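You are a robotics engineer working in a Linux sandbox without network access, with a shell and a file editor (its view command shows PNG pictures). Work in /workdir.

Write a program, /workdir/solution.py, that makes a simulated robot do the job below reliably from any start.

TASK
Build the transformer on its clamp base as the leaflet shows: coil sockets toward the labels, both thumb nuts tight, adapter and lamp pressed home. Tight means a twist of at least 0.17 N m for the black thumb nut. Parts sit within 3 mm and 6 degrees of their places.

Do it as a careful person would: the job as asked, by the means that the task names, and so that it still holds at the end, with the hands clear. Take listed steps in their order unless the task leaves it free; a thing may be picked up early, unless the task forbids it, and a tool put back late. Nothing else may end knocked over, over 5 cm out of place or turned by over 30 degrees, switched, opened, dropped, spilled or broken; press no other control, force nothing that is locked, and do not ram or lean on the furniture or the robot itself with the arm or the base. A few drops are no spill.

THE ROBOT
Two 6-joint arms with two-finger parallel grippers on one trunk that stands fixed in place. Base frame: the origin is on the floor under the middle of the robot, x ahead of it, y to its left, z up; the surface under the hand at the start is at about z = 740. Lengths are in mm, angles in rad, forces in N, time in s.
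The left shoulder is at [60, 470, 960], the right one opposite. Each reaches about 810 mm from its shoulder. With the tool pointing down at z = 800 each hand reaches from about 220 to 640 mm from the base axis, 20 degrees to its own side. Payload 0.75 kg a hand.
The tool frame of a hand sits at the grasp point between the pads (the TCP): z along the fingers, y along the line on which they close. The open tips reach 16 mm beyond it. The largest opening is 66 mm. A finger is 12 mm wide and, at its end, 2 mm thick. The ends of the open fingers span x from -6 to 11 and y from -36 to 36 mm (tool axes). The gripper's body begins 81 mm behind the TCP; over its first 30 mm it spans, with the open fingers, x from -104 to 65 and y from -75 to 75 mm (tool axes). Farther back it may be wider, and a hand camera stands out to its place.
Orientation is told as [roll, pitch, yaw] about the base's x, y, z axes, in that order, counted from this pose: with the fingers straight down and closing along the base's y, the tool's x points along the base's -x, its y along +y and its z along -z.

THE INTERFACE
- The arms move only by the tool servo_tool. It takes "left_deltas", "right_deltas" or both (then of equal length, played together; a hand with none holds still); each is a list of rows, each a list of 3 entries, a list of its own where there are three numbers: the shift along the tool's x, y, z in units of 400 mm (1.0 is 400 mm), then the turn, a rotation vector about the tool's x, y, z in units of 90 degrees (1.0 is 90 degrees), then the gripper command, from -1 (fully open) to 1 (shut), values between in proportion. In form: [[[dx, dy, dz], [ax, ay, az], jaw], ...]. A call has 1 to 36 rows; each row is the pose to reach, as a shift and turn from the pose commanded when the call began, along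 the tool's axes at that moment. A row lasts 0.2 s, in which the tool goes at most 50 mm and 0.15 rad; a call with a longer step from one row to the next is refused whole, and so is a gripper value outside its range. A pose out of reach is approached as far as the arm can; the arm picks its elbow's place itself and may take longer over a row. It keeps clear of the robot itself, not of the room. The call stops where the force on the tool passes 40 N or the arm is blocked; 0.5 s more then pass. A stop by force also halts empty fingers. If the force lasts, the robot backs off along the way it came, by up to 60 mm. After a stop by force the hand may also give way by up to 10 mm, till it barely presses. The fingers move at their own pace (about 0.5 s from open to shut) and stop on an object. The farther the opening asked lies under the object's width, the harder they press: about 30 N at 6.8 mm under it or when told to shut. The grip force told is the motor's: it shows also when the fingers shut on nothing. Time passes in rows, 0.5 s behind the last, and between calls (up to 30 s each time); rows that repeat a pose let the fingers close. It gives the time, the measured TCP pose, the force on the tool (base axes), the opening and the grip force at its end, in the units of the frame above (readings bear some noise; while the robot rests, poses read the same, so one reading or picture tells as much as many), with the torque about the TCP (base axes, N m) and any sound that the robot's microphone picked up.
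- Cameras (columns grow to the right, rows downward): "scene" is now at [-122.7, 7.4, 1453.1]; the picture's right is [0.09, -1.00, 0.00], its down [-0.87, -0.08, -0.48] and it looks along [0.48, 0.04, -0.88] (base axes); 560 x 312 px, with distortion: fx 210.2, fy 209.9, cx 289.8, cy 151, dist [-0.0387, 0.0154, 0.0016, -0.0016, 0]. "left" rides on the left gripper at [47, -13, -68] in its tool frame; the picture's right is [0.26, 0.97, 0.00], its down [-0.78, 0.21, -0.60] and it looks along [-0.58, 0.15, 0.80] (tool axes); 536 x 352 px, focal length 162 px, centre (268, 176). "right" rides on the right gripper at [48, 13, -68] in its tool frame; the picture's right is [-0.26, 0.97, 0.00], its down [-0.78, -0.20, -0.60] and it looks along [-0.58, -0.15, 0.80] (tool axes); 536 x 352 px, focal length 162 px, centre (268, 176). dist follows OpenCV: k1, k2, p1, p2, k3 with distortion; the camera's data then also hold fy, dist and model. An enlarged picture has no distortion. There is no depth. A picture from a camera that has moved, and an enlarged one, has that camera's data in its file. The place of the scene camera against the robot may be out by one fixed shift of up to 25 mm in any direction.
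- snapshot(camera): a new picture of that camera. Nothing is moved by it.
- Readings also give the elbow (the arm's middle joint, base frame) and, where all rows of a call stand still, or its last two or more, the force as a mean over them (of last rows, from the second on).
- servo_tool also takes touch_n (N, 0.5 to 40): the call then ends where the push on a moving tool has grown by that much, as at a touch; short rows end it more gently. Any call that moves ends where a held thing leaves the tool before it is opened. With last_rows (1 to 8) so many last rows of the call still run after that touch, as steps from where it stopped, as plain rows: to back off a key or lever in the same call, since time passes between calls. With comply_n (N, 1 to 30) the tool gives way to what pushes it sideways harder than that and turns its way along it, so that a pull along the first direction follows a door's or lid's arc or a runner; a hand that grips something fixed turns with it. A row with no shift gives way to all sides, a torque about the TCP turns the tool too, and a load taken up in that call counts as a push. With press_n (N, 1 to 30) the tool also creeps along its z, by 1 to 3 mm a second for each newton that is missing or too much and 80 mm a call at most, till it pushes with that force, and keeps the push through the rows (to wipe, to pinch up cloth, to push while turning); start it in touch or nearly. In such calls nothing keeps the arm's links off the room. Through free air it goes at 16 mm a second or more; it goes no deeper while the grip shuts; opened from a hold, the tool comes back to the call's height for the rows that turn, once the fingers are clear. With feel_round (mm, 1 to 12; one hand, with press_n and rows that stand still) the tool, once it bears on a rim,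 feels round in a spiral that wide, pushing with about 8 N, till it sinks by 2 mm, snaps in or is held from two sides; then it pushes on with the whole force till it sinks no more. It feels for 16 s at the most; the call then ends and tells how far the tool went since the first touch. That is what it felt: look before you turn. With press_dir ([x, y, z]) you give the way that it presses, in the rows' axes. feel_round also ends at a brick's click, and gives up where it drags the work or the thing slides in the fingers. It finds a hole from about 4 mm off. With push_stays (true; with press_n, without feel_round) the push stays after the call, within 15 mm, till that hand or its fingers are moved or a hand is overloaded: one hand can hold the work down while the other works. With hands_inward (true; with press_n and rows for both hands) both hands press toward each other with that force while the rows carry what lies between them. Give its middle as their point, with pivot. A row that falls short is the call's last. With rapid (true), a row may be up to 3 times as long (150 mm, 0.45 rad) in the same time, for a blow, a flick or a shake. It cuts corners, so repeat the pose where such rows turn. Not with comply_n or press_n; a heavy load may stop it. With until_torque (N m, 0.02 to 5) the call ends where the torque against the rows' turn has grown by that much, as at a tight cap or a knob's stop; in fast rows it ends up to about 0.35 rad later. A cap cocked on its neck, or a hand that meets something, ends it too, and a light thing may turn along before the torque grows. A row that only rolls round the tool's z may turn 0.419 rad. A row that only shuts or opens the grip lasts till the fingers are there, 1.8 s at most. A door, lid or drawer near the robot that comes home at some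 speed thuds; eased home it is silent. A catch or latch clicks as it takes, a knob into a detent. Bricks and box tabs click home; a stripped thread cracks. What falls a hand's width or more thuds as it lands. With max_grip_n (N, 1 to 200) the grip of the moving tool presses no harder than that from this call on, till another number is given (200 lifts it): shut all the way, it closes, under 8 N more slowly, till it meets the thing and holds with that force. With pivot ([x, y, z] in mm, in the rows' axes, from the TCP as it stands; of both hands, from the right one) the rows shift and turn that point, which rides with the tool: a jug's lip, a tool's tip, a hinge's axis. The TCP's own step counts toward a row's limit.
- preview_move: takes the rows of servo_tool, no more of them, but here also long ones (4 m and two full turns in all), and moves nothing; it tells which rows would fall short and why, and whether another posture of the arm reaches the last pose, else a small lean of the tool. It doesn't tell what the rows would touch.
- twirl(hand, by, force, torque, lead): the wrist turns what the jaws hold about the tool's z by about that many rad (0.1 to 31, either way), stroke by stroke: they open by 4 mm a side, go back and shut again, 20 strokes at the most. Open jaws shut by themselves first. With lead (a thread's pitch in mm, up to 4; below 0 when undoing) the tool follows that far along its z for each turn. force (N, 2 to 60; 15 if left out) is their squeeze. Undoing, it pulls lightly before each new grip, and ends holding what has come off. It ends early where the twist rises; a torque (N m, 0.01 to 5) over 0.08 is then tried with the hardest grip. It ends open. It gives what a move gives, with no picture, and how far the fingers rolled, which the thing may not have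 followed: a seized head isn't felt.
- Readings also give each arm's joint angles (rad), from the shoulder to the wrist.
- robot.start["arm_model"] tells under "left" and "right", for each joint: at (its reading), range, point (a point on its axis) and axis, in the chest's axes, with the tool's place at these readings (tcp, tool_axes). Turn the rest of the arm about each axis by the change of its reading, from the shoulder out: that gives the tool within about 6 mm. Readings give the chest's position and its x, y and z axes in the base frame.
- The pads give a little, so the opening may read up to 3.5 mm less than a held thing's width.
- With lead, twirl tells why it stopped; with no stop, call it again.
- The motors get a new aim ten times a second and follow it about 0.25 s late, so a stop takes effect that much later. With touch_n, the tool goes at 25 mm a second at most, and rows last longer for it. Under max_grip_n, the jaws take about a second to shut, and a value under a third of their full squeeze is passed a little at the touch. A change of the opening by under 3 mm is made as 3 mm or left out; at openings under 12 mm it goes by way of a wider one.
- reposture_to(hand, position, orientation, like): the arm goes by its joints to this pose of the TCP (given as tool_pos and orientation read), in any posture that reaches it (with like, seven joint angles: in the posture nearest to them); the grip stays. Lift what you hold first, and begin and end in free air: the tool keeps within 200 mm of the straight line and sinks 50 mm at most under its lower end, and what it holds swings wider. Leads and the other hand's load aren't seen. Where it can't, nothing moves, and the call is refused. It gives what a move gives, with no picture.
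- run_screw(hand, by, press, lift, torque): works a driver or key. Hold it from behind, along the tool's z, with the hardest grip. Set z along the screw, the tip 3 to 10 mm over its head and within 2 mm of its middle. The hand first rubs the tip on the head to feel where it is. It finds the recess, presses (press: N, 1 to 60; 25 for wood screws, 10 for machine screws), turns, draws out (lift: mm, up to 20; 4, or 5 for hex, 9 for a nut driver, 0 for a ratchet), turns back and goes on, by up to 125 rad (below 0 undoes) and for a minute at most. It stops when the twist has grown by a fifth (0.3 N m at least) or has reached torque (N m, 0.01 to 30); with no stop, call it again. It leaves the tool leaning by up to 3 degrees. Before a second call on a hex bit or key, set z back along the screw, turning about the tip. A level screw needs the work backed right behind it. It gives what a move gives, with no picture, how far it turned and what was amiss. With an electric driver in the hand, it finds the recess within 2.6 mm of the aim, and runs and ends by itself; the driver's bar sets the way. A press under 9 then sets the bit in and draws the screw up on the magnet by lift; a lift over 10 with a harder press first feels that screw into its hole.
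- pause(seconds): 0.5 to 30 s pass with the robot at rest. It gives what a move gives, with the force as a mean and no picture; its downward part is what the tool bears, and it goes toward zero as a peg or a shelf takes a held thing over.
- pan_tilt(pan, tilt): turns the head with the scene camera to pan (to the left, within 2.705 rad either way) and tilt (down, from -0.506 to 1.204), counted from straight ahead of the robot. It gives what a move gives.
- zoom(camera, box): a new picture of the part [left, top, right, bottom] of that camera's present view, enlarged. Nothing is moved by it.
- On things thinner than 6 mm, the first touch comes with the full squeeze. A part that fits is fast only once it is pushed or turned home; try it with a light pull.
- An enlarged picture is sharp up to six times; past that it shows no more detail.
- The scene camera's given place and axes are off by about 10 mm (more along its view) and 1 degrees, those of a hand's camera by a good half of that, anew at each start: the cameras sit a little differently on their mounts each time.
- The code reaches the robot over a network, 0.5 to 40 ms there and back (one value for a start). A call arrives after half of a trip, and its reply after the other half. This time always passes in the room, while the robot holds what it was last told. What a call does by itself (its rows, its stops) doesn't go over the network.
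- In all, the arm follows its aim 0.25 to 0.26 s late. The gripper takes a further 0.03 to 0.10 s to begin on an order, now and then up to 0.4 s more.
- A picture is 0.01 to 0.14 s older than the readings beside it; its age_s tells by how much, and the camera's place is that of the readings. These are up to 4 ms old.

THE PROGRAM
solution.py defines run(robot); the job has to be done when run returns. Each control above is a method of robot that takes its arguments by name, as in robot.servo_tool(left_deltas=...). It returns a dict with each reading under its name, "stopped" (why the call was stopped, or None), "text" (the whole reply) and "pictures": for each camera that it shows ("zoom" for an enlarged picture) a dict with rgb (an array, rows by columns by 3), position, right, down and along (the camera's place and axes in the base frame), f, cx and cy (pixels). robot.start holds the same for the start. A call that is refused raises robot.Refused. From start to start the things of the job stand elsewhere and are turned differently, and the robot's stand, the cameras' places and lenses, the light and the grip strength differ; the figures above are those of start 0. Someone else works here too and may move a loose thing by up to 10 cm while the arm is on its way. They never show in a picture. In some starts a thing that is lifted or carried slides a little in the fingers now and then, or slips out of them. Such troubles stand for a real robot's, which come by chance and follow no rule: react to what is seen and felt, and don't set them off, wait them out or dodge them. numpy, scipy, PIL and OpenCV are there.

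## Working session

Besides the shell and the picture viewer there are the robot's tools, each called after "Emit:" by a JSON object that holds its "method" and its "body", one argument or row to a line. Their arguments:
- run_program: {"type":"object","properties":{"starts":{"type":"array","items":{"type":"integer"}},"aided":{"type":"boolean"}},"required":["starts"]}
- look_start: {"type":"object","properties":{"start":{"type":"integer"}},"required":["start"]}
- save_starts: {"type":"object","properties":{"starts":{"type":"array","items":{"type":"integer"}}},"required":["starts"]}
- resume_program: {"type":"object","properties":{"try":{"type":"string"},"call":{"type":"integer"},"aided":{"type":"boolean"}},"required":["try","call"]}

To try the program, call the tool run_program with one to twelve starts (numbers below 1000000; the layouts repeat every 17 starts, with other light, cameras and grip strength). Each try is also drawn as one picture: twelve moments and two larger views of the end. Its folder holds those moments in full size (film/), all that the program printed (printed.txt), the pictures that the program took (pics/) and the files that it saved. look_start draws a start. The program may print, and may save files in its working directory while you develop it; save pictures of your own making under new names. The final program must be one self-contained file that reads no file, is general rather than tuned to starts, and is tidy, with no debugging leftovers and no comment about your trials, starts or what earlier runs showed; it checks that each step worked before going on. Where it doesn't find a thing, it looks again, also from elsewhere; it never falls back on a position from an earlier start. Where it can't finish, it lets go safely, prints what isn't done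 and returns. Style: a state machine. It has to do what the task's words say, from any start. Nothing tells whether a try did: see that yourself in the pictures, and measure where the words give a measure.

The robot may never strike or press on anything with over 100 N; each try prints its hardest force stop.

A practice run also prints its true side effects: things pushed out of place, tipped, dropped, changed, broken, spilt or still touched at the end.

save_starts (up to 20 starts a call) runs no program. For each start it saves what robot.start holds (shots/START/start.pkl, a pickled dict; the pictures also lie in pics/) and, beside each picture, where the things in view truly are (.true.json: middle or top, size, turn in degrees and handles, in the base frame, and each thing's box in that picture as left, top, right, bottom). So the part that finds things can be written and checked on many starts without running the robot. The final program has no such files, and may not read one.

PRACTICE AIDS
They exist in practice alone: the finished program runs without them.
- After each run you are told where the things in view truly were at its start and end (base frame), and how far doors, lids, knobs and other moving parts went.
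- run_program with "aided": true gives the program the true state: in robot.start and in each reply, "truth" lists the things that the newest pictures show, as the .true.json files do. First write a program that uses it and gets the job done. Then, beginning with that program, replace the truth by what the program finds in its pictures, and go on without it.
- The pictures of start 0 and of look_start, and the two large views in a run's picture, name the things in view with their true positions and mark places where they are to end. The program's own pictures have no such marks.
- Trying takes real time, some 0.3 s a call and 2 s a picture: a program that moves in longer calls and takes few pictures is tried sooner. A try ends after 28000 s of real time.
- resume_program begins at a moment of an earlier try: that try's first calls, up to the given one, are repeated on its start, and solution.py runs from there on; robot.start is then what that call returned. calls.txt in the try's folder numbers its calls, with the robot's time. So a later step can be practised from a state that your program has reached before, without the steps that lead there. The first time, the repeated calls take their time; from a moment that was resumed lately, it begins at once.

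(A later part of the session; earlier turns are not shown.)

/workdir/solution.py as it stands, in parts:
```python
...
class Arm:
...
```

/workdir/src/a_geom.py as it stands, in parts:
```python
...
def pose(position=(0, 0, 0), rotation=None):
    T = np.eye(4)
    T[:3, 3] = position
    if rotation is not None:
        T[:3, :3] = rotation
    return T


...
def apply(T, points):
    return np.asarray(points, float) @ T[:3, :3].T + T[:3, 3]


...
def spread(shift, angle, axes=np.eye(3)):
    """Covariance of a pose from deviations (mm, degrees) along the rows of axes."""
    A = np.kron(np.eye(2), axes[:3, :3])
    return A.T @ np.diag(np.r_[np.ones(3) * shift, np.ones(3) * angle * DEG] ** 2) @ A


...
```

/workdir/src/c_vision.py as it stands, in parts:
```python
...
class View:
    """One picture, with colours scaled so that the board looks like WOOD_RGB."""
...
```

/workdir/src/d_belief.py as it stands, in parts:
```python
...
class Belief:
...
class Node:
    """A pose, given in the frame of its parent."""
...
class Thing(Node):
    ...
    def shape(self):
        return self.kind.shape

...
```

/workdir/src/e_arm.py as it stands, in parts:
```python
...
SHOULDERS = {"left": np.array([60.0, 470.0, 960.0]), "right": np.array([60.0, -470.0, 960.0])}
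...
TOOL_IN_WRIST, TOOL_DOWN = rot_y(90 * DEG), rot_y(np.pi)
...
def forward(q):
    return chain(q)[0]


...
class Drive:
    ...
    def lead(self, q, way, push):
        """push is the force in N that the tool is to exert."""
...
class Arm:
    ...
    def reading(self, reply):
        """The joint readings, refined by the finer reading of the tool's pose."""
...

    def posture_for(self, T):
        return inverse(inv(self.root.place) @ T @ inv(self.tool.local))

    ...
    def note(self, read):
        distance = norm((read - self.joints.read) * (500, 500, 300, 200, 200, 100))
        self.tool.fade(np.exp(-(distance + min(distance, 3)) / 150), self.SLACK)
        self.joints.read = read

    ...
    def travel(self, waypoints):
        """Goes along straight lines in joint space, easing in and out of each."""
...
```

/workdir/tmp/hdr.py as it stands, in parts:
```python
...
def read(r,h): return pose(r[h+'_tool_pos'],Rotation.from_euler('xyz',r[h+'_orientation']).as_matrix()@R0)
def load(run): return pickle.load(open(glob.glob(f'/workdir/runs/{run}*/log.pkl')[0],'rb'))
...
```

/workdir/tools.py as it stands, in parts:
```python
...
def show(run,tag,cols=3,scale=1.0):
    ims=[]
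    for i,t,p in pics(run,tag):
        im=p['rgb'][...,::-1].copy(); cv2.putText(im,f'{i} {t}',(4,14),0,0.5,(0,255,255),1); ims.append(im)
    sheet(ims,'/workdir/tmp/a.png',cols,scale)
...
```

View /workdir/start0/pics/000_scene.png

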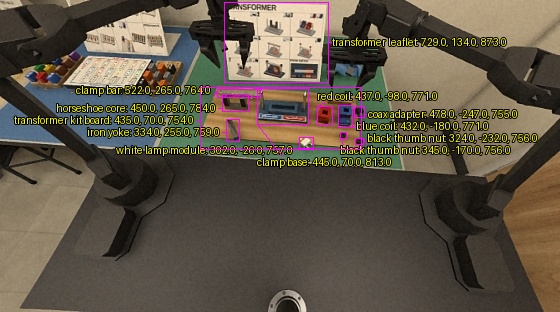

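```bash
cd /workdir && cat shots/0/pics/000_scene.true.json | head -c 3000; echo; python - <<'E'
import json
for s in range(17):
    t=json.load(open(f'shots/{s}/pics/000_scene.true.json'))['things']
    print(s,' | '.join(f"{x['name'].split()[-1][:4] if 'coil' not in x['name'] else x['name'][:3]} {x['centre'][0]:.0f},{x['centre'][1]:.0f},{x['centre'][2]:.0f} y{x.get('yaw',0):.0f} t{x.get('tilt',0):.0f}" for x in t if x['name'] in ('horseshoe core','iron yoke','blue coil','red coil','black thumb nut','coax adapter','white lamp module','clamp base','transformer leaflet')))
E
```

```text
{"time_s": 0.0, "things": [{"name": "horseshoe core", "centre": [450.0, 265.0, 784.0], "size": [90.0, 20.0, 70.0], "yaw": -90.0, "tilt": 0, "foot_top_z": [749.0, 819.0], "box": [222, 94, 248, 111]}, {"name": "iron yoke", "centre": [334.0, 255.0, 759.0], "size": [90.0, 20.0, 20.0], "yaw": 29.0, "tilt": 0, "foot_top_z": [749.0, 769.0], "box": [226, 119, 239, 141]}, {"name": "clamp bar", "centre": [522.0, 265.0, 764.0], "size": [184.0, 22.0, 10.0], "yaw": -90.0, "tilt": 0, "foot_top_z": [759.0, 769.0], "box": [217, 89, 260, 97]}, {"name": "blue coil", "centre": [432.0, -180.0, 771.0], "size": [46.0, 71.0, 44.0], "yaw": -90.0, "tilt": 0, "foot_top_z": [749.0, 793.0], "box": [338, 105, 352, 127]}, {"name": "red coil", "centre": [437.0, -98.0, 771.0], "size": [46.0, 71.0, 44.0], "yaw": 81.0, "tilt": 0, "foot_top_z": [749.0, 793.0], "box": [317, 106, 332, 124]}, {"name": "black thumb nut", "centre": [324.0, -232.0, 756.0], "size": [25.0, 25.0, 15.0], "yaw": 83.0, "tilt": 0, "foot_top_z": [749.0, 764.0], "box": [355, 138, 363, 144]}, {"name": "black thumb nut", "centre": [345.0, -170.0, 756.0], "size": [25.0, 25.0, 15.0], "yaw": 90.0, "tilt": 0, "foot_top_z": [749.0, 764.0], "box": [340, 132, 346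, 138]}, {"name": "coax adapter", "centre": [478.0, -247.0, 755.0], "size": [34.0, 17.0, 51.0], "yaw": -67.0, "tilt": 98, "foot_top_z": [738.0, 773.0], "box": [354, 106, 364, 117]}, {"name": "white lamp module", "centre": [302.0, -26.0, 757.0], "size": [34.0, 17.0, 55.0], "yaw": 141.0, "tilt": 90, "foot_top_z": [749.0, 766.0], "box": [299, 137, 313, 148]}, {"name": "clamp base", "centre": [445.0, 70.0, 813.0], "size": [200.0, 104.0, 128.0], "yaw": -90.0, "tilt": 0, "foot_top_z": [749.0, 877.0], "box": [257, 88, 308, 124]}, {"name": "transformer kit board", "centre": [435.0, 70.0, 754.0], "size": [620.0, 270.0, 29.0], "yaw": -90.0, "tilt": 0, "foot_top_z": [740.0, 769.0], "box": [200, 87, 361, 149]}, {"name": "transformer leaflet", "centre": [729.0, 134.0, 873.0], "size": [420.0, 193.0, 265.0], "yaw": -87.0, "tilt": 0, "foot_top_z": [740.0, 1005.0], "box": [224, 2, 328, 82]}]}
0 core 450,265,784 y-90 t0 | yoke 334,255,759 y29 t0 | blu 432,-180,771 y-90 t0 | red 437,-98,771 y81 t0 | nut 324,-232,756 y83 t0 | nut 345,-170,756 y90 t0 | adap 478,-247,755 y-67 t98 | modu 302,-26,757 y141 t90 | base 445,70,813 y-90 t0 | leaf 729,134,873 y-87 t0
1 core 308,-2,775 y85 t0 | yoke 640,185,750 y-91 t90 | blu 482,-230,771 y-90 t0 | red 355,-307,769 y-31 t9 | nut 488,-173,756 y-48 t0 | nut 395,-220,756 y90 t0 | adap 446,-328,748 y158 t90 | modu 644,-246,748 y-44 t90 | base 495,20,813 y-90 t0
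2 core 500,215,784 y-90 t0 | yoke 323,224,750 y-76 t0 | blu 469,-227,771 y136 t0 | red 635,-190,768 y180 t16 | nut 353,-153,756 y128 t0 | nut 384,-262,756 y-161 t0 | adap 575,-241,779 y-90 t0 | modu 647,-281,748 y-111 t90 | base 495,20,813 y-90 t0
3 core 613,-40,750 y-87 t90 | yoke 408,176,759 y161 t0 | blu 432,-280,771 y-90 t0 | red 655,-188,762 y-157 t0 | nut 272,-159,747 y11 t0 | nut 345,-270,756 y90 t0 | adap 370,-336,757 y-126 t90 | modu 559,-206,757 y77 t90 | base 445,-30,813 y-90 t0 | leaf 752,125,873 y-86 t0
4 core 617,148,750 y93 t90 | yoke 412,285,759 y-108 t0 | blu 432,-180,771 y-90 t0 | red 432,-95,771 y-90 t0 | nut 636,-120,747 y-30 t0 | nut 345,-170,756 y90 t0 | adap 461,-257,753 y-151 t76 | modu 608,-199,748 y150 t90 | base 445,70,813 y-90 t0
5 core 400,315,784 y-90 t0 | yoke 275,347,759 y105 t0 | blu 382,-130,771 y-90 t0 | red 382,-45,771 y-90 t0 | nut 504,-50,756 y75 t0 | nut 295,-120,756 y90 t0 | adap 398,-233,748 y82 t90 | modu 450,-51,757 y-47 t90 | leaf 659,282,873 y-84 t0 | base 395,120,813 y-90 t0
6 core 431,292,784 y91 t0 | yoke 326,249,759 y22 t0 | blu 432,-180,771 y-90 t0 | red 480,-94,771 y178 t0 | nut 298,-296,747 y159 t0 | nut 335,-213,756 y73 t0 | adap 509,-234,757 y88 t90 | modu 593,-123,748 y-164 t90 | base 445,70,813 y-90 t0
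7 core 324,245,784 y-14 t0 | yoke 273,64,750 y95 t90 | blu 441,-156,771 y86 t0 | red 432,-95,771 y-90 t0 | nut 569,-143,756 y105 t0 | nut 345,-170,756 y90 t0 | adap 475,-288,748 y170 t90 | modu 602,-246,748 y177 t90 | base 445,70,813 y-90 t0
8 core 452,256,784 y8 t0 | yoke 301,202,759 y-106 t0 | blu 412,-173,771 y105 t0 | red 433,-95,771 y-90 t0 | nut 567,-92,756 y-164 t0 | nut 345,-170,756 y90 t0 | adap 461,-276,748 y-95 t90 | modu 578,51,755 y2 t91 | base 445,70,813 y-90 t0 | leaf 731,128,873 y-91 t0
9 core 450,265,784 y-90 t0 | yoke 333,288,759 y-32 t0 | blu 432,-180,771 y-90 t0 | red 608,-130,767 y-79 t8 | nut 507,-92,756 y82 t0 | nut 345,-170,756 y90 t0 | adap 533,-255,751 y-178 t78 | modu 301,-214,757 y-65 t90 | base 445,70,813 y-90 t0
10 core 634,253,775 y89 t0 | yoke 490,316,759 y33 t0 | blu 476,-127,771 y2 t0 | red 482,-45,771 y-90 t0 | nut 365,-62,756 y45 t0 | nut 407,-110,756 y-18 t0 | adap 490,-188,757 y165 t90 | modu 633,-94,754 y-20 t85 | base 495,120,813 y-90 t0 | leaf 783,199,873 y-84 t0
11 core 566,278,784 y85 t0 | yoke 303,257,759 y114 t0 | blu 433,-180,771 y-90 t0 | red 592,-210,767 y-9 t11 | nut 301,-154,756 y17 t0 | nut 345,-170,756 y90 t0 | adap 503,-276,748 y-116 t90 | modu 568,136,757 y-77 t90 | base 445,70,813 y-90 t0
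12 core 471,265,784 y-94 t0 | yoke 375,265,759 y-90 t0 | blu 433,-180,771 y-90 t0 | red 474,-95,771 y-91 t0 | nut 632,-120,747 y-166 t0 | nut 345,-170,756 y90 t0 | adap 382,-263,748 y-110 t90 | modu 592,-173,748 y177 t90 | base 445,70,813 y-90 t0
13 core 450,265,784 y-90 t0 | yoke 314,242,759 y110 t0 | blu 417,-158,771 y5 t0 | red 542,-271,767 y150 t7 | nut 626,-99,747 y-115 t0 | nut 345,-170,756 y90 t0 | adap 389,-257,750 y-173 t79 | modu 489,-115,757 y109 t90 | base 445,70,813 y-90 t0
14 core 305,121,784 y-93 t0 | yoke 598,86,750 y-94 t90 | blu 432,-280,771 y-90 t0 | red 589,-309,768 y56 t9 | nut 304,-27,756 y-132 t0 | nut 345,-270,756 y90 t0 | adap 475,-353,754 y137 t78 | modu 289,-279,754 y126 t76 | base 445,-30,813 y-90 t0 | leaf 727,92,873 y-89 t0
15 core 620,308,750 y87 t90 | yoke 397,285,759 y-73 t0 | blu 411,-174,771 y-98 t0 | red 362,-92,771 y-82 t0 | nut 302,156,756 y57 t0 | nut 332,-260,747 y123 t0 | adap 431,-250,754 y-14 t112 | modu 600,-170,748 y-3 t90 | base 445,70,813 y-90 t0
16 core 524,212,784 y106 t0 | yoke 397,241,759 y-172 t0 | blu 448,-210,771 y-33 t0 | red 636,-240,769 y127 t9 | nut 313,-326,747 y-161 t0 | nut 382,-238,756 y-93 t0 | adap 552,-302,754 y40 t103 | modu 616,-316,748 y75 t90 | base 495,20,813 y-90 t0
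```

```bash
cd /workdir && rm -f tmp/a.png && python -c "
from tools import *
show('007_start3',['scene'],3,1.0)
"; ls -la tmp/a.png
```

```text
-rw-r--r-- 1 agent agent 1929662 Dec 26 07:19 tmp/a.png
```

View /workdir/tmp/a.png

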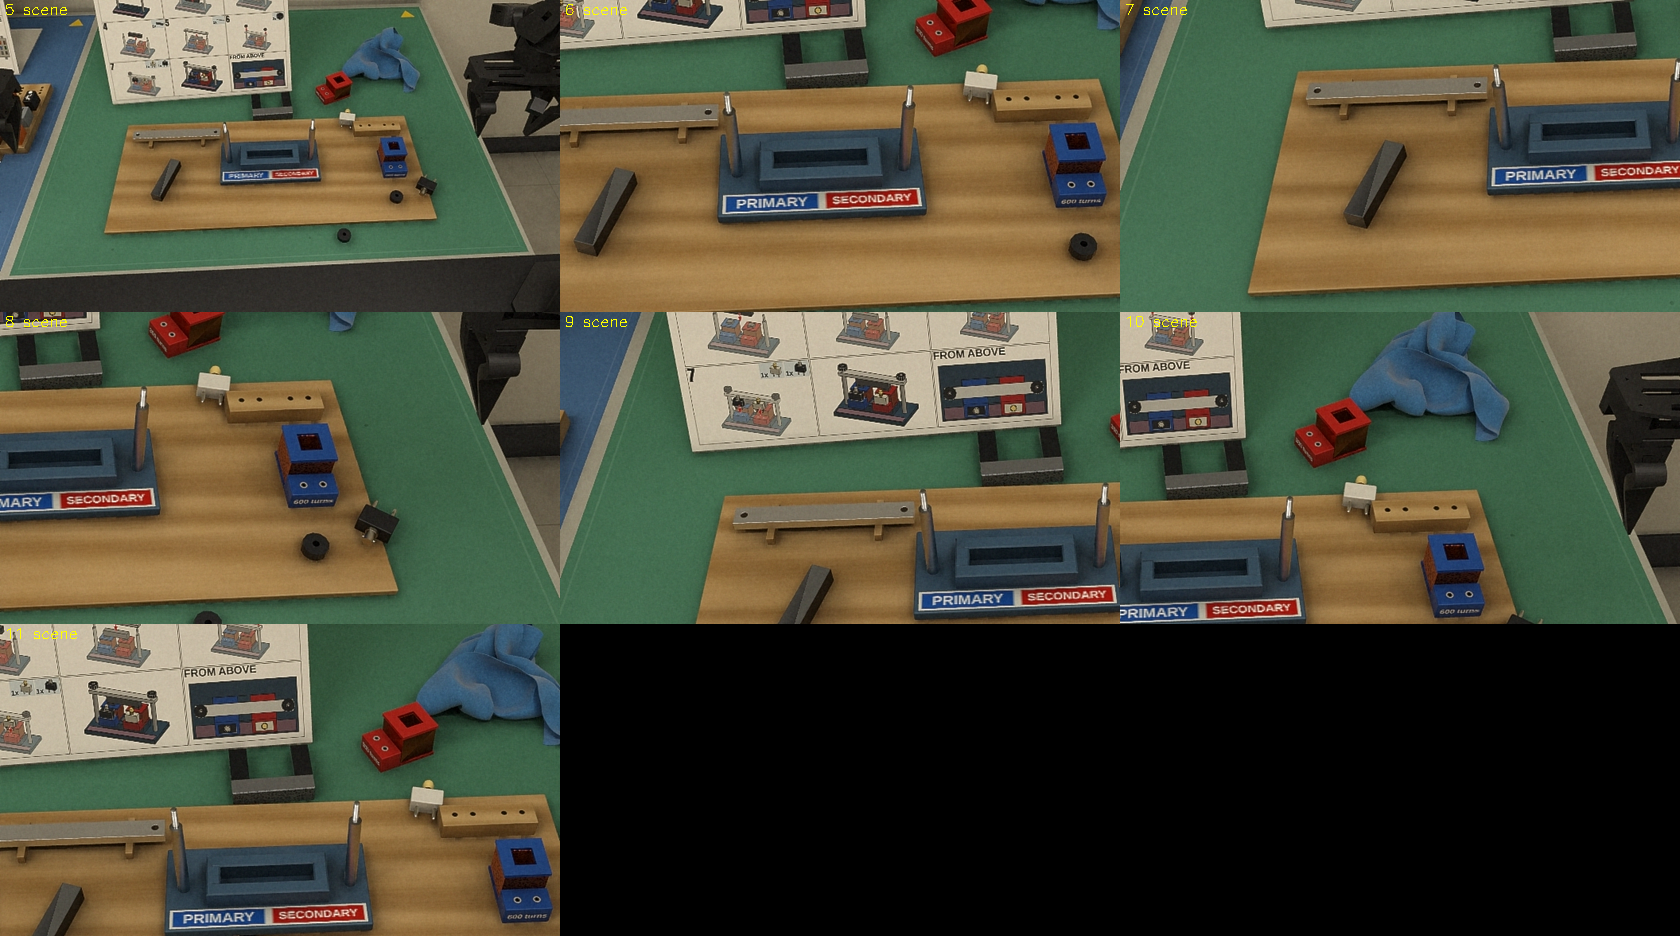

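```bash
cd /workdir && df -h . | tail -1; du -sh runs; ls runs/007_start3 runs/007_start3/pics | head -30; cat runs/007_start3/pics/*zoom*.json 2>/dev/null | head -c 900; echo; python - <<'E'
import pickle
st=pickle.load(open('shots/3/start.pkl','rb'))
print({k:v for k,v in st['pictures']['scene'].items() if k!='rgb'})
print({k:v for k,v in st['pictures']['left'].items() if k!='rgb'})
for s in range(17):
    st=pickle.load(open(f'shots/{s}/start.pkl','rb')); p=st['pictures']['scene']
    print(s,st['left_tool_pos'],st['right_tool_pos'],st['head pan, tilt'],p['position'],round(p['f']),p.get('dist')[:2],[round(st['pictures'][h]['f']) for h in('left','right')], st['pictures']['left'].get('dist'))
log=pickle.load(open('runs/007_start3/log.pkl','rb'))
for i in (4,5,6,7):
    n,k,r,t=log[i]; print(n,k,[{a:b for a,b in p.items() if a!='rgb'} for p in r['pictures'].values()])
E
```

```text
/dev/vda        252G  1.7G   80G   2% /
250M	runs
runs/007_start3:
calls.txt
film
film.png
log.pkl
pics
printed.txt
solution.py

runs/007_start3/pics:
000_left.json
000_left.png
000_right.json
000_right.png
000_scene.json
000_scene.png
004_scene.json
004_scene.png
005_zoom.json
005_zoom.png
006_zoom.json
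006_zoom.png
007_zoom.json
007_zoom.png
008_zoom.json
008_zoom.png
009_zoom.json
009_zoom.png
010_zoom.json
010_zoom.png
{"position": [-104.9, -5.1, 1470.8], "right": [-0.0493, -0.9988, 0.0], "down": [-0.7691, 0.0379, -0.6381], "along": [0.6373, -0.0314, -0.77], "f": 446.1, "cx": 280.0, "cy": 148.6, "age_s": 0.03}{"position": [-104.9, -5.1, 1470.8], "right": [-0.0493, -0.9988, 0.0], "down": [-0.7691, 0.0379, -0.6381], "along": [0.6373, -0.0314, -0.77], "f": 924.0, "cx": 281.8, "cy": 146.9, "age_s": 0.04}{"position": [-104.9, -5.1, 1470.8], "right": [-0.0493, -0.9988, 0.0], "down": [-0.769, 0.0379, -0.6381], "along": [0.6373, -0.0314, -0.77], "f": 919.5, "cx": 490.4, "cy": 119.5, "age_s": 0.027}{"position": [-104.9, -5.1, 1470.8], "right": [-0.0493, -0.9988, 0.0], "down": [-0.769, 0.0379, -0.6381], "along": [0.6373, -0.0314, -0.77], "f": 916.3, "cx": 76.0, "cy": 135.6, "age_s": 0.037}{"position": [-104.9, -5.1, 1470.8], "right": [-0.0493, -0.9988, 0.0], "down": [-0.769, 0.038, -0.6381], "along": [0.6373, -0
{'position': array([-121.5,   12.6, 1454.7]), 'right': array([ 0.1461, -0.9893,  0.    ]), 'down': array([-0.858 , -0.1267, -0.4978]), 'along': array([ 0.4924,  0.0727, -0.8673]), 'f': 206.8, 'cx': 289.8, 'cy': 151.0, 'fy': 206.5, 'dist': array([-0.0387,  0.0154,  0.0016, -0.0016,  0.    ]), 'model': 'radial', 'age_s': 0.035}
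{'position': array([ 352.5,  117. , 1036.8]), 'right': array([-0.2532,  0.9673,  0.0126]), 'down': array([0.7818, 0.1969, 0.5916]), 'along': array([ 0.5698,  0.1597, -0.8061]), 'f': 162.2, 'cx': 268.0, 'cy': 176.0, 'age_s': 0.02}
0 [364.3, 206.4, 1046.0] [335.3, -113.1, 1025.8] [0.087, 1.068] [-122.7    7.4 1453.1] 210 [-0.0387  0.0154] [162, 162] None
1 [346.3, 70.5, 967.9] [376.8, -248.9, 1016.2] [0.209, 0.918] [-110.3   20.7 1466.9] 213 [-0.0387  0.0154] [162, 162] None
2 [346.1, 76.4, 1031.5] [369.5, -196.0, 1032.1] [-0.223, 0.785] [-100.1  -24.3 1480.6] 236 [-0.0387  0.0154] [162, 162] None
3 [397.2, 130.3, 968.3] [352.1, -268.8, 995.6] [0.147, 1.049] [-121.5   12.6 1454.7] 207 [-0.0387  0.0154] [162, 162] None
4 [314.5, 164.2, 1083.9] [378.6, -177.2, 992.7] [0.0, 0.867] [-103.8    0.  1472. ] 265 [-0.0387  0.0154] [162, 162] None
5 [447.5, 376.9, 1015.9] [341.4, -93.7, 1028.1] [0.271, 0.981] [-117.2   24.8 1460.8] 239 [-0.0387  0.0154] [162, 162] None
6 [311.6, 167.7, 1070.2] [343.4, -84.2, 969.0] [-0.222, 1.044] [-122.   -19.1 1455.2] 239 [-0.0387  0.0154] [162, 162] None
7 [260.2, 128.0, 1093.1] [276.5, -87.2, 1089.5] [0.286, 1.077] [-126.6   23.7 1452.4] 206 [-0.0387  0.0154] [162, 162] None
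8 [446.5, 294.8, 1014.0] [337.3, -106.0, 1042.1] [0.187, 1.073] [-124.4   15.6 1452.6] 233 [-0.0387  0.0154] [162, 162] None
9 [271.5, 103.0, 1072.8] [316.2, -161.0, 1038.7] [0.337, 0.963] [-117.6   31.3 1462.4] 217 [-0.0387  0.0154] [162, 162] None
10 [421.5, 310.1, 1017.6] [343.0, -89.0, 969.4] [-0.19, 0.738] [ -96.   -21.3 1485.9] 208 [-0.0387  0.0154] [162, 162] None
11 [317.4, 158.3, 1036.6] [281.8, -67.8, 1065.4] [-0.093, 0.798] [ -98.7  -10.  1479.4] 260 [-0.0387  0.0154] [162, 162] None
12 [317.0, 159.2, 1086.8] [278.6, -80.8, 1066.1] [0.19, 0.81] [-101.1   20.3 1478. ] 242 [-0.0387  0.0154] [162, 162] None
13 [323.9, 144.0, 1017.7] [276.3, -87.7, 1083.5] [0.175, 1.054] [-122.3   14.8 1454.2] 275 [-0.0387  0.0154] [162, 162] None
14 [352.8, 28.3, 967.0] [424.3, -267.8, 1016.8] [0.124, 0.911] [-108.2   12.2 1467.6] 246 [-0.0387  0.0154] [162, 162] None
15 [265.3, 118.3, 1087.1] [278.3, -81.4, 1075.3] [-0.068, 0.721] [ -93.    -7.7 1488. ] 208 [-0.0387  0.0154] [162, 162] None
16 [277.5, 83.6, 1083.2] [303.7, -182.4, 1080.9] [-0.195, 0.737] [ -95.9  -22.  1486.2] 210 [-0.0387  0.0154] [162, 162] None
snapshot {'camera': 'scene', 'tag': None} [{'position': array([-104.9,   -5. , 1470.8]), 'right': array([-0.0492, -0.9988,  0.    ]), 'down': array([-0.7691,  0.0379, -0.638 ]), 'along': array([ 0.6373, -0.0314, -0.77  ]), 'f': 206.8, 'cx': 289.8, 'cy': 151.0, 'fy': 206.5, 'dist': array([-0.0387,  0.0154,  0.0016, -0.0016,  0.    ]), 'model': 'radial', 'age_s': 0.043}]
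zoom {'camera': 'scene', 'box': [np.float64(162.03774746414024), np.float64(83.5986421019509), np.float64(416.58320200959474), np.float64(225.4168239201327)], 'tag': 'scene'} [{'position': array([-104.9,   -5.1, 1470.8]), 'right': array([-0.0493, -0.9988,  0.    ]), 'down': array([-0.7691,  0.0379, -0.6381]), 'along': array([ 0.6373, -0.0314, -0.77  ]), 'f': 446.1, 'cx': 280.0, 'cy': 148.6, 'age_s': 0.03}]
zoom {'camera': 'scene', 'box': [np.float64(227.08393552684657), np.float64(118.36092444743664), np.float64(351.52837997129103), np.float64(187.69425778076996)], 'tag': 'scene'} [{'position': array([-104.9,   -5.1, 1470.8]), 'right': array([-0.0493, -0.9988,  0.    ]), 'down': array([-0.7691,  0.0379, -0.6381]), 'along': array([ 0.6373, -0.0314, -0.77  ]), 'f': 924.0, 'cx': 281.8, 'cy': 146.9, 'age_s': 0.04}]
zoom {'camera': 'scene', 'box': [np.float64(180.675157350959), np.float64(124.53151403598267), np.float64(305.11960179540347), np.float64(193.86484736931598)], 'tag': 'scene'} [{'position': array([-104.9,   -5.1, 1470.8]), 'right': array([-0.0493, -0.9988,  0.    ]), 'down': array([-0.769 ,  0.0379, -0.6381]), 'along': array([ 0.6373, -0.0314, -0.77  ]), 'f': 919.5, 'cx': 490.4, 'cy': 119.5, 'age_s': 0.027}]
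```

```bash
cd /workdir && mkdir -p dev && cat > src/g_eyes.py <<'E'


# ---------------------------------------------------------------------------
# Cameras
# ---------------------------------------------------------------------------

class Camera:
    MAX_ZOOM = 6.0

    def __init__(self, robot, name, node):
        picture = robot.start["pictures"][name]
        self.robot, self.name, self.node, self.f = robot, name, node, picture["f"]
        self.size = np.array(picture["rgb"].shape[1::-1], float)
        self.matrix = np.array([(self.f, 0, picture["cx"]), (0, self.f, picture["cy"]), (0, 0, 1)], float)
        self.distortion = np.array(picture.get("dist", np.zeros(5)), float)
        self.gain = np.ones(3)
        self.balance(picture["rgb"])

    def balance(self, rgb):
        """Sets the colour gains from the wood in a picture."""
        colours = rgb.reshape(-1, 3) / self.gain + 1
        r, g, b = colours.T
        wood = (r > 1.12 * g) & (r < 1.65 * g) & (g > 1.35 * b) & (g < 2.3 * b) & (g > 50)
        if wood.sum() > 1000:
            self.gain = WOOD_RGB / np.median(colours[wood], 0)

    def pixels(self, points):
        seen = apply(inv(self.node.place), points)
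        seen[:, 2] = np.maximum(seen[:, 2], 0.3 * np.abs(seen[:, :2]).max(1))
        return cv2.projectPoints(seen, np.zeros(3), np.zeros(3), self.matrix, self.distortion)[0][:, 0]

    def enlarge(self, middle, zoom):
        half = self.size / zoom / 2
        middle = np.clip(middle, half, self.size - half)
        area = np.r_[middle - half, middle + half].clip(0, np.tile(self.size, 2))
        return self.robot.zoom(camera=self.name, box=area.tolist())["pictures"]["zoom"]

    def look_at(self, points, margin=6):
        """The most enlarged view that holds the points."""
        pixels = self.pixels(points).clip(0, self.size)
        zoom = np.clip((self.size / (np.ptp(pixels, axis=0) + 2 * margin)).min(), 1, self.MAX_ZOOM)
        return View(self.enlarge((pixels.min(0) + pixels.max(0)) / 2, zoom), self.gain)

    def panorama(self, points, f):
        """One view of the points with focal length f, put together from several pictures."""
        pixels, zoom = self.pixels(points).clip(0, self.size), min(f / self.f, self.MAX_ZOOM)
        tile = self.size / zoom
        low, high = pixels.min(0) + tile / 2, pixels.max(0) - tile / 2
        counts = np.ceil(np.maximum(high - low, 0) / (0.92 * tile)).astype(int) + 1
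        tiles = [self.enlarge(middle, zoom) for middle in itertools.product(*map(np.linspace, low, high, counts))]
        corners = np.array([((0, 0), self.size) - np.array([t["cx"], t["cy"]]) for t in tiles])
        corners *= f / np.array([t["f"] for t in tiles])[:, None, None]
        centre = -corners.min((0, 1))
        size = np.ceil(corners.max((0, 1)) + centre).astype(int)
        rgb = np.zeros((size[1], size[0], 3), np.uint8)
        for t in tiles:
            scale = f / t["f"]
            shift = centre - 0.5 - scale * (np.array([t["cx"], t["cy"]]) - 0.5)
            cv2.warpAffine(t["rgb"], np.c_[scale * np.eye(2), shift], tuple(size), rgb,
                           cv2.INTER_LINEAR, cv2.BORDER_TRANSPARENT)
        return View(dict(tiles[0], rgb=rgb, f=f, cx=centre[0], cy=centre[1]), self.gain)
E
cat > dev/log.py <<'E'


# ---- dev only ----
import pickle, time, os, traceback
np.set_printoptions(precision=2, suppress=True, linewidth=200)
class Log:
    def __init__(s, robot):
        s.r = robot; s.start = robot.start; s.Refused = robot.Refused; s.log = [('start', {}, s.slim(robot.start), 0)]; s.tag = None
        s.truth = {}; s.take(robot.start); s.clock = 0
    def take(s, r):
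        s.clock = r.get('clock', s.__dict__.get('clock', 0))
        if r.get('truth'): s.last_truth = r['truth']
    def slim(s, r):
        r = dict(r); r['pictures'] = {c: {k: v for k, v in p.items() if k != 'rgb'} for c, p in r.get('pictures', {}).items()}; return r
    def __getattr__(s, n):
        if n in ('last_truth',): raise AttributeError(n)
        def f(**k):
            t = time.time(); r = getattr(s.r, n)(**k); s.log.append((n, dict(k, tag=s.tag), s.slim(r), time.time() - t)); s.take(r); return r
        return f
    def save(s): pickle.dump(s.log, open('log.pkl', 'wb'))
E
cat > exp/e5.py <<'E'
def run(robot):
    rb = Log(robot)
    try:
        B = Belief(); arms = [Arm(rb, h, B) for h in ('left', 'right')]
        for a in arms:
            q = a.posture_for(pose((300, SHOULDERS[a.side][1], 1080), TOOL_DOWN)); a.travel([q])
            print(a.side, (a.goal - a.joints.read) * 1000)
        rb.pan_tilt(pan=0.0, tilt=0.85)
        p = rb.snapshot(camera='scene')['pictures']['scene']
        cam = Camera(rb, 'scene', Node(B, None, View(p).told, spread(12, 1.2)))
        g = cam.gain; cam.gain = np.ones(3)
        pts = np.array([(x, y, z) for x, z in ((190, 740), (740, 900)) for y in (-450, 490)])
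        v = cam.panorama(pts, 1150)
        pickle.dump(dict(rgb=v.rgb.round().astype(np.uint8), f=v.f, centre=v.centre, told=v.told, gain=g, truth=rb.last_truth), open('pano.pkl', 'wb'))
    finally:
        rb.save()
E
cat > build.sh <<'E'
#!/bin/bash
# usage: build.sh [extra files]
cd /workdir && cat src/*.py "$@" > solution.py && python -m py_compile solution.py && wc -l solution.py
E
chmod +x build.sh; ./build.sh dev/log.py exp/e5.py
```

```text
1306 solution.py
```

Emit:
{"method": "run_program", "body": {
  "starts": [0,1],
  "aided": true
}}

```text
start 0: the program ran to its end; ended at 8 s after 13 calls; force stops 0; side effects: none; picture: runs/010_start0/film.png
truly, at the start (base frame, mm): horseshoe core middle [450.0, 265.0, 784.0], turned -90.0 degrees; iron yoke middle [334.0, 255.0, 759.0], turned 29.0 degrees; clamp bar middle [522.0, 265.0, 764.0], turned -90.0 degrees; blue coil middle [432.0, -180.0, 771.0], turned -90.0 degrees; red coil middle [437.0, -98.0, 771.0], turned 81.0 degrees; black thumb nut middle [324.0, -232.0, 756.0], turned 83.0 degrees; black thumb nut middle [345.0, -170.0, 756.0], turned 90.0 degrees; coax adapter middle [478.0, -247.0, 755.0], turned -67.0 degrees; white lamp module middle [302.0, -26.0, 757.0], turned 141.0 degrees; clamp base middle [445.0, 70.0, 813.0], turned -90.0 degrees; transformer kit board middle [435.0, 70.0, 754.0], turned -90.0 degrees; transformer leaflet middle [729.0, 134.0, 873.0], turned -87.0 degrees
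truly, at the end (base frame, mm): horseshoe core middle [450.0, 265.0, 784.0], turned -90.0 degrees; iron yoke middle [334.0, 255.0, 759.0], turned 29.0 degrees; clamp bar middle [522.0, 265.0, 764.0], turned -90.0 degrees; blue coil middle [432.0, -180.0, 771.0], turned -90.0 degrees; red coil middle [437.0, -98.0, 771.0], turned 81.0 degrees; black thumb nut middle [324.0, -232.0, 756.0], turned 83.0 degrees; black thumb nut middle [345.0, -170.0, 756.0], turned 90.0 degrees; coax adapter middle [478.0, -247.0, 755.0], turned -67.0 degrees; white lamp module middle [302.0, -26.0, 757.0], turned 141.0 degrees; orange resistor module middle [528.0, 598.0, 767.0], turned -90.0 degrees; brown resistor module middle [529.0, 643.0, 767.0], turned -90.0 degrees; link module middle [579.0, 598.0, 767.0], turned -90.0 degrees; transistor module middle [529.0, 688.0, 767.0], turned -90.0 degrees; link module middle [580.0, 643.0, 767.0], turned -90.0 degrees
left [-6.92 -1.46  0.15  4.85 -4.48 -8.65]
right [15.56 -1.16  0.75 -8.74 -5.92 13.27]

start 1: the program ran to its end; ended at 8 s after 13 calls; force stops 0; side effects: none; picture: runs/010_start1/film.png
truly, at the start (base frame, mm): horseshoe core middle [308.0, -2.0, 775.0], turned 85.0 degrees; iron yoke middle [640.0, 185.0, 750.0], turned -91.0 degrees; clamp bar middle [572.0, 215.0, 764.0], turned -90.0 degrees; blue coil middle [482.0, -230.0, 771.0], turned -90.0 degrees; red coil middle [355.0, -307.0, 769.0], turned -31.0 degrees; black thumb nut middle [488.0, -173.0, 756.0], turned -48.0 degrees; black thumb nut middle [395.0, -220.0, 756.0], turned 90.0 degrees; coax adapter middle [446.0, -328.0, 748.0], turned 158.0 degrees; white lamp module middle [644.0, -246.0, 748.0], turned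 -44.0 degrees; clamp base middle [495.0, 20.0, 813.0], turned -90.0 degrees; transformer kit board middle [485.0, 20.0, 754.0], turned -90.0 degrees
truly, at the end (base frame, mm): horseshoe core middle [308.0, -2.0, 775.0], turned 85.0 degrees; iron yoke middle [640.0, 185.0, 750.0], turned -91.0 degrees; clamp bar middle [572.0, 215.0, 764.0], turned -90.0 degrees; blue coil middle [482.0, -230.0, 771.0], turned -90.0 degrees; red coil middle [355.0, -307.0, 769.0], turned -31.0 degrees; black thumb nut middle [488.0, -173.0, 756.0], turned -48.0 degrees; black thumb nut middle [395.0, -220.0, 756.0], turned 90.0 degrees; coax adapter middle [446.0, -328.0, 748.0], turned 158.0 degrees; white lamp module middle [644.0, -246.0, 748.0], turned -44.0 degrees; orange resistor module middle [578.0, 548.0, 767.0], turned -90.0 degrees; brown resistor module middle [579.0, 593.0, 767.0], turned -90.0 degrees; transistor module middle [579.0, 638.0, 767.0], turned -90.0 degrees
left [-13.9    2.09   0.72   4.79  -2.21 -13.61]
right [ 8.19 -3.35  0.23 -1.82 -1.17  6.47]
```

```bash
cd /workdir && cat > exp/e6.py <<'E'
def run(robot):
    rb = Log(robot)
    try:
        r = rb.preview_move(left_deltas=[[[0,0,0],[0,0,0],-1]]); print(r['text'][:600], [k for k in r])
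        r = rb.preview_move(left_deltas=[[[-2,0,0],[0,0,0],-1]]); print(r['text'][:900])
        st = rb.start
        for h in ('left',):
            r = rb.reposture_to(hand=h, position=[360., 200., 1050.], orientation=[0., 0., 0.], like=list(map(float, st[h + '_joint angles']))); print(r['text'][:700])
            for k in range(2):
                r = rb.servo_tool(left_deltas=[[[0,0,0],[0,0,0],-1]]*3); print(r['left_tool_pos'], r['left_orientation'].tolist())
            r = rb.servo_tool(left_deltas=[[[0,0.1,0],[0,0,0],-1]]*2, touch_n=0.5); print(r['text'][:500])
    finally:
        rb.save()
E
./build.sh dev/log.py exp/e6.py
```

```text
1303 solution.py
```

Emit:
{"method": "run_program", "body": {
  "starts": [0]
}}

```text
start 0: the program crashed; ended at 2 s after 4 calls; force stops 0; side effects: none; picture: runs/011_start0/film.png
truly, at the start (base frame, mm): horseshoe core middle [450.0, 265.0, 784.0], turned -90.0 degrees; iron yoke middle [334.0, 255.0, 759.0], turned 29.0 degrees; clamp bar middle [522.0, 265.0, 764.0], turned -90.0 degrees; blue coil middle [432.0, -180.0, 771.0], turned -90.0 degrees; red coil middle [437.0, -98.0, 771.0], turned 81.0 degrees; black thumb nut middle [324.0, -232.0, 756.0], turned 83.0 degrees; black thumb nut middle [345.0, -170.0, 756.0], turned 90.0 degrees; coax adapter middle [478.0, -247.0, 755.0], turned -67.0 degrees; white lamp module middle [302.0, -26.0, 757.0], turned 141.0 degrees; clamp base middle [445.0, 70.0, 813.0], turned -90.0 degrees; transformer kit board middle [435.0, 70.0, 754.0], turned -90.0 degrees; transformer leaflet middle [729.0, 134.0, 873.0], turned -87.0 degrees
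truly, at the end (base frame, mm): horseshoe core middle [450.0, 265.0, 784.0], turned -90.0 degrees; iron yoke middle [334.0, 255.0, 759.0], turned 29.0 degrees; clamp bar middle [522.0, 265.0, 764.0], turned -90.0 degrees; blue coil middle [432.0, -180.0, 771.0], turned -90.0 degrees; red coil middle [437.0, -98.0, 771.0], turned 81.0 degrees; black thumb nut middle [324.0, -232.0, 756.0], turned 83.0 degrees; black thumb nut middle [345.0, -170.0, 756.0], turned 90.0 degrees; coax adapter middle [478.0, -247.0, 755.0], turned -67.0 degrees; white lamp module middle [302.0, -26.0, 757.0], turned 141.0 degrees; clamp base middle [445.0, 70.0, 813.0], turned -90.0 degrees; transformer kit board middle [435.0, 70.0, 754.0], turned -90.0 degrees; transformer leaflet middle [729.0, 134.0, 873.0], turned -87.0 degrees
every row is in reach ['stopped', 'text', 'every row is in reach', 'pictures']
left hand would fall short: row 1 (row 1: the arm is stretched; short by 643.0 mm and 0.0 rad; no clear posture reaches the last pose from here)
clock: 0.8
left_tool_pos: [360.2, 201.5, 1046.0]
left_orientation: [0.007, 0.007, -0.002]
left_ft_force: [-3.6, 3.2, -0.8]
left_wrist_torque: [-0.03, -0.02, -0.01]
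left_gripper_width: 66.0
left_finger_force: 0.0
left_joint angles: [0.73, 0.155, 0.0, 1.421, -0.002, 1.576, 0.728]
left_elbow: [138.0, 399.9, 1247.0]
right_tool_pos: [335.2, -113.2, 1025.7]
right_orientation: [-0.011, 0.009, 0.002]
right_ft_force: [4.1, 5.2, 3.6]
right_wrist_torque: [-0.25, 0.22, 0.02]
right_gripper_width: 66.0
right_finger_force: 0.1
right_joint angles: [0.915, 0.33, 0.0, 1.237, 0.0, 1.588, 0.911]
right_elbow: [154.1, -348.0, 1223.9]
chest position: [-0.0, 0.1, 960.1]
chest axes: [[1.0, 0.0, 0.0], [0.0, 1.0, 0.0]
Traceback (most recent call last):
  File "solution.py", line 1300, in run
    r = rb.servo_tool(left_deltas=[[[0,0,0],[0,0,0],-1]]*3); print(r['left_tool_pos'], r['left_orientation'].tolist())
                                                                                       ^^^^^^^^^^^^^^^^^^^^^^^^^^^^
AttributeError: 'list' object has no attribute 'tolist'
```

```bash
cd /workdir && python - <<'E'
import re
s=open('src/e_arm.py').read()
s=s.replace('''    def posture_for(self, T):''','''    def take_over(self):
        """Sets the servo's aim to a known pose near the present one, as rows count from it."""
        self.way, self.goal = np.zeros(6), self.joints.read
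        self.aim = self.goal + self.drive.lead(self.goal, self.way, self.push)
        T = forward(self.aim)
        self.reply = self.robot.reposture_to(
            hand=self.side, position=(T[:3, 3] + SHOULDERS[self.side]).tolist(),
            orientation=Rotation.from_matrix(T[:3, :3] @ TOOL_DOWN).as_euler("xyz").tolist(),
            like=list(self.reply[self.side + "_joint angles"]))
        self.note(self.reading(self.reply))

    def posture_for(self, T):''')
open('src/e_arm.py','w').write(s)
E
cat > exp/e5.py <<'E'
def run(robot):
    rb = Log(robot)
    try:
        B = Belief(); arms = [Arm(rb, h, B) for h in ('left', 'right')]
        for a in arms:
            a.take_over(); out = [(a.goal - a.reading(a.reply)) * 1000]
            q = a.posture_for(pose((300, SHOULDERS[a.side][1], 1080), TOOL_DOWN)); a.travel([q])
            out.append((a.goal - a.reading(a.reply)) * 1000); print(a.side, *[o.round().astype(int) for o in out])
        rb.pan_tilt(pan=0.0, tilt=0.85)
        p = rb.snapshot(camera='scene')['pictures']['scene']
        cam = Camera(rb, 'scene', Node(B, None, View(p).told, spread(12, 1.2)))
        g = cam.gain; cam.gain = np.ones(3)
        pts = np.array([(x, y, z) for x, z in ((190, 740), (740, 900)) for y in (-450, 490)])
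        v = cam.panorama(pts, 1150)
        pickle.dump(dict(rgb=v.rgb.round().astype(np.uint8), f=v.f, centre=v.centre, told=v.told, gain=g, truth=rb.last_truth), open('pano.pkl', 'wb'))
    finally:
        rb.save()
E
./build.sh dev/log.py exp/e5.py; rm -f tmp/a.png; python -c "
import pickle,cv2
d=pickle.load(open('runs/010_start1/pano.pkl','rb')); print(d['rgb'].shape,d['gain'],len(d['truth'])); cv2.imwrite('tmp/a.png',d['rgb'][...,::-1])"
```

```text
1318 solution.py
(710, 1453, 3) [0.96969697 0.95238095 0.93506494] 12
```

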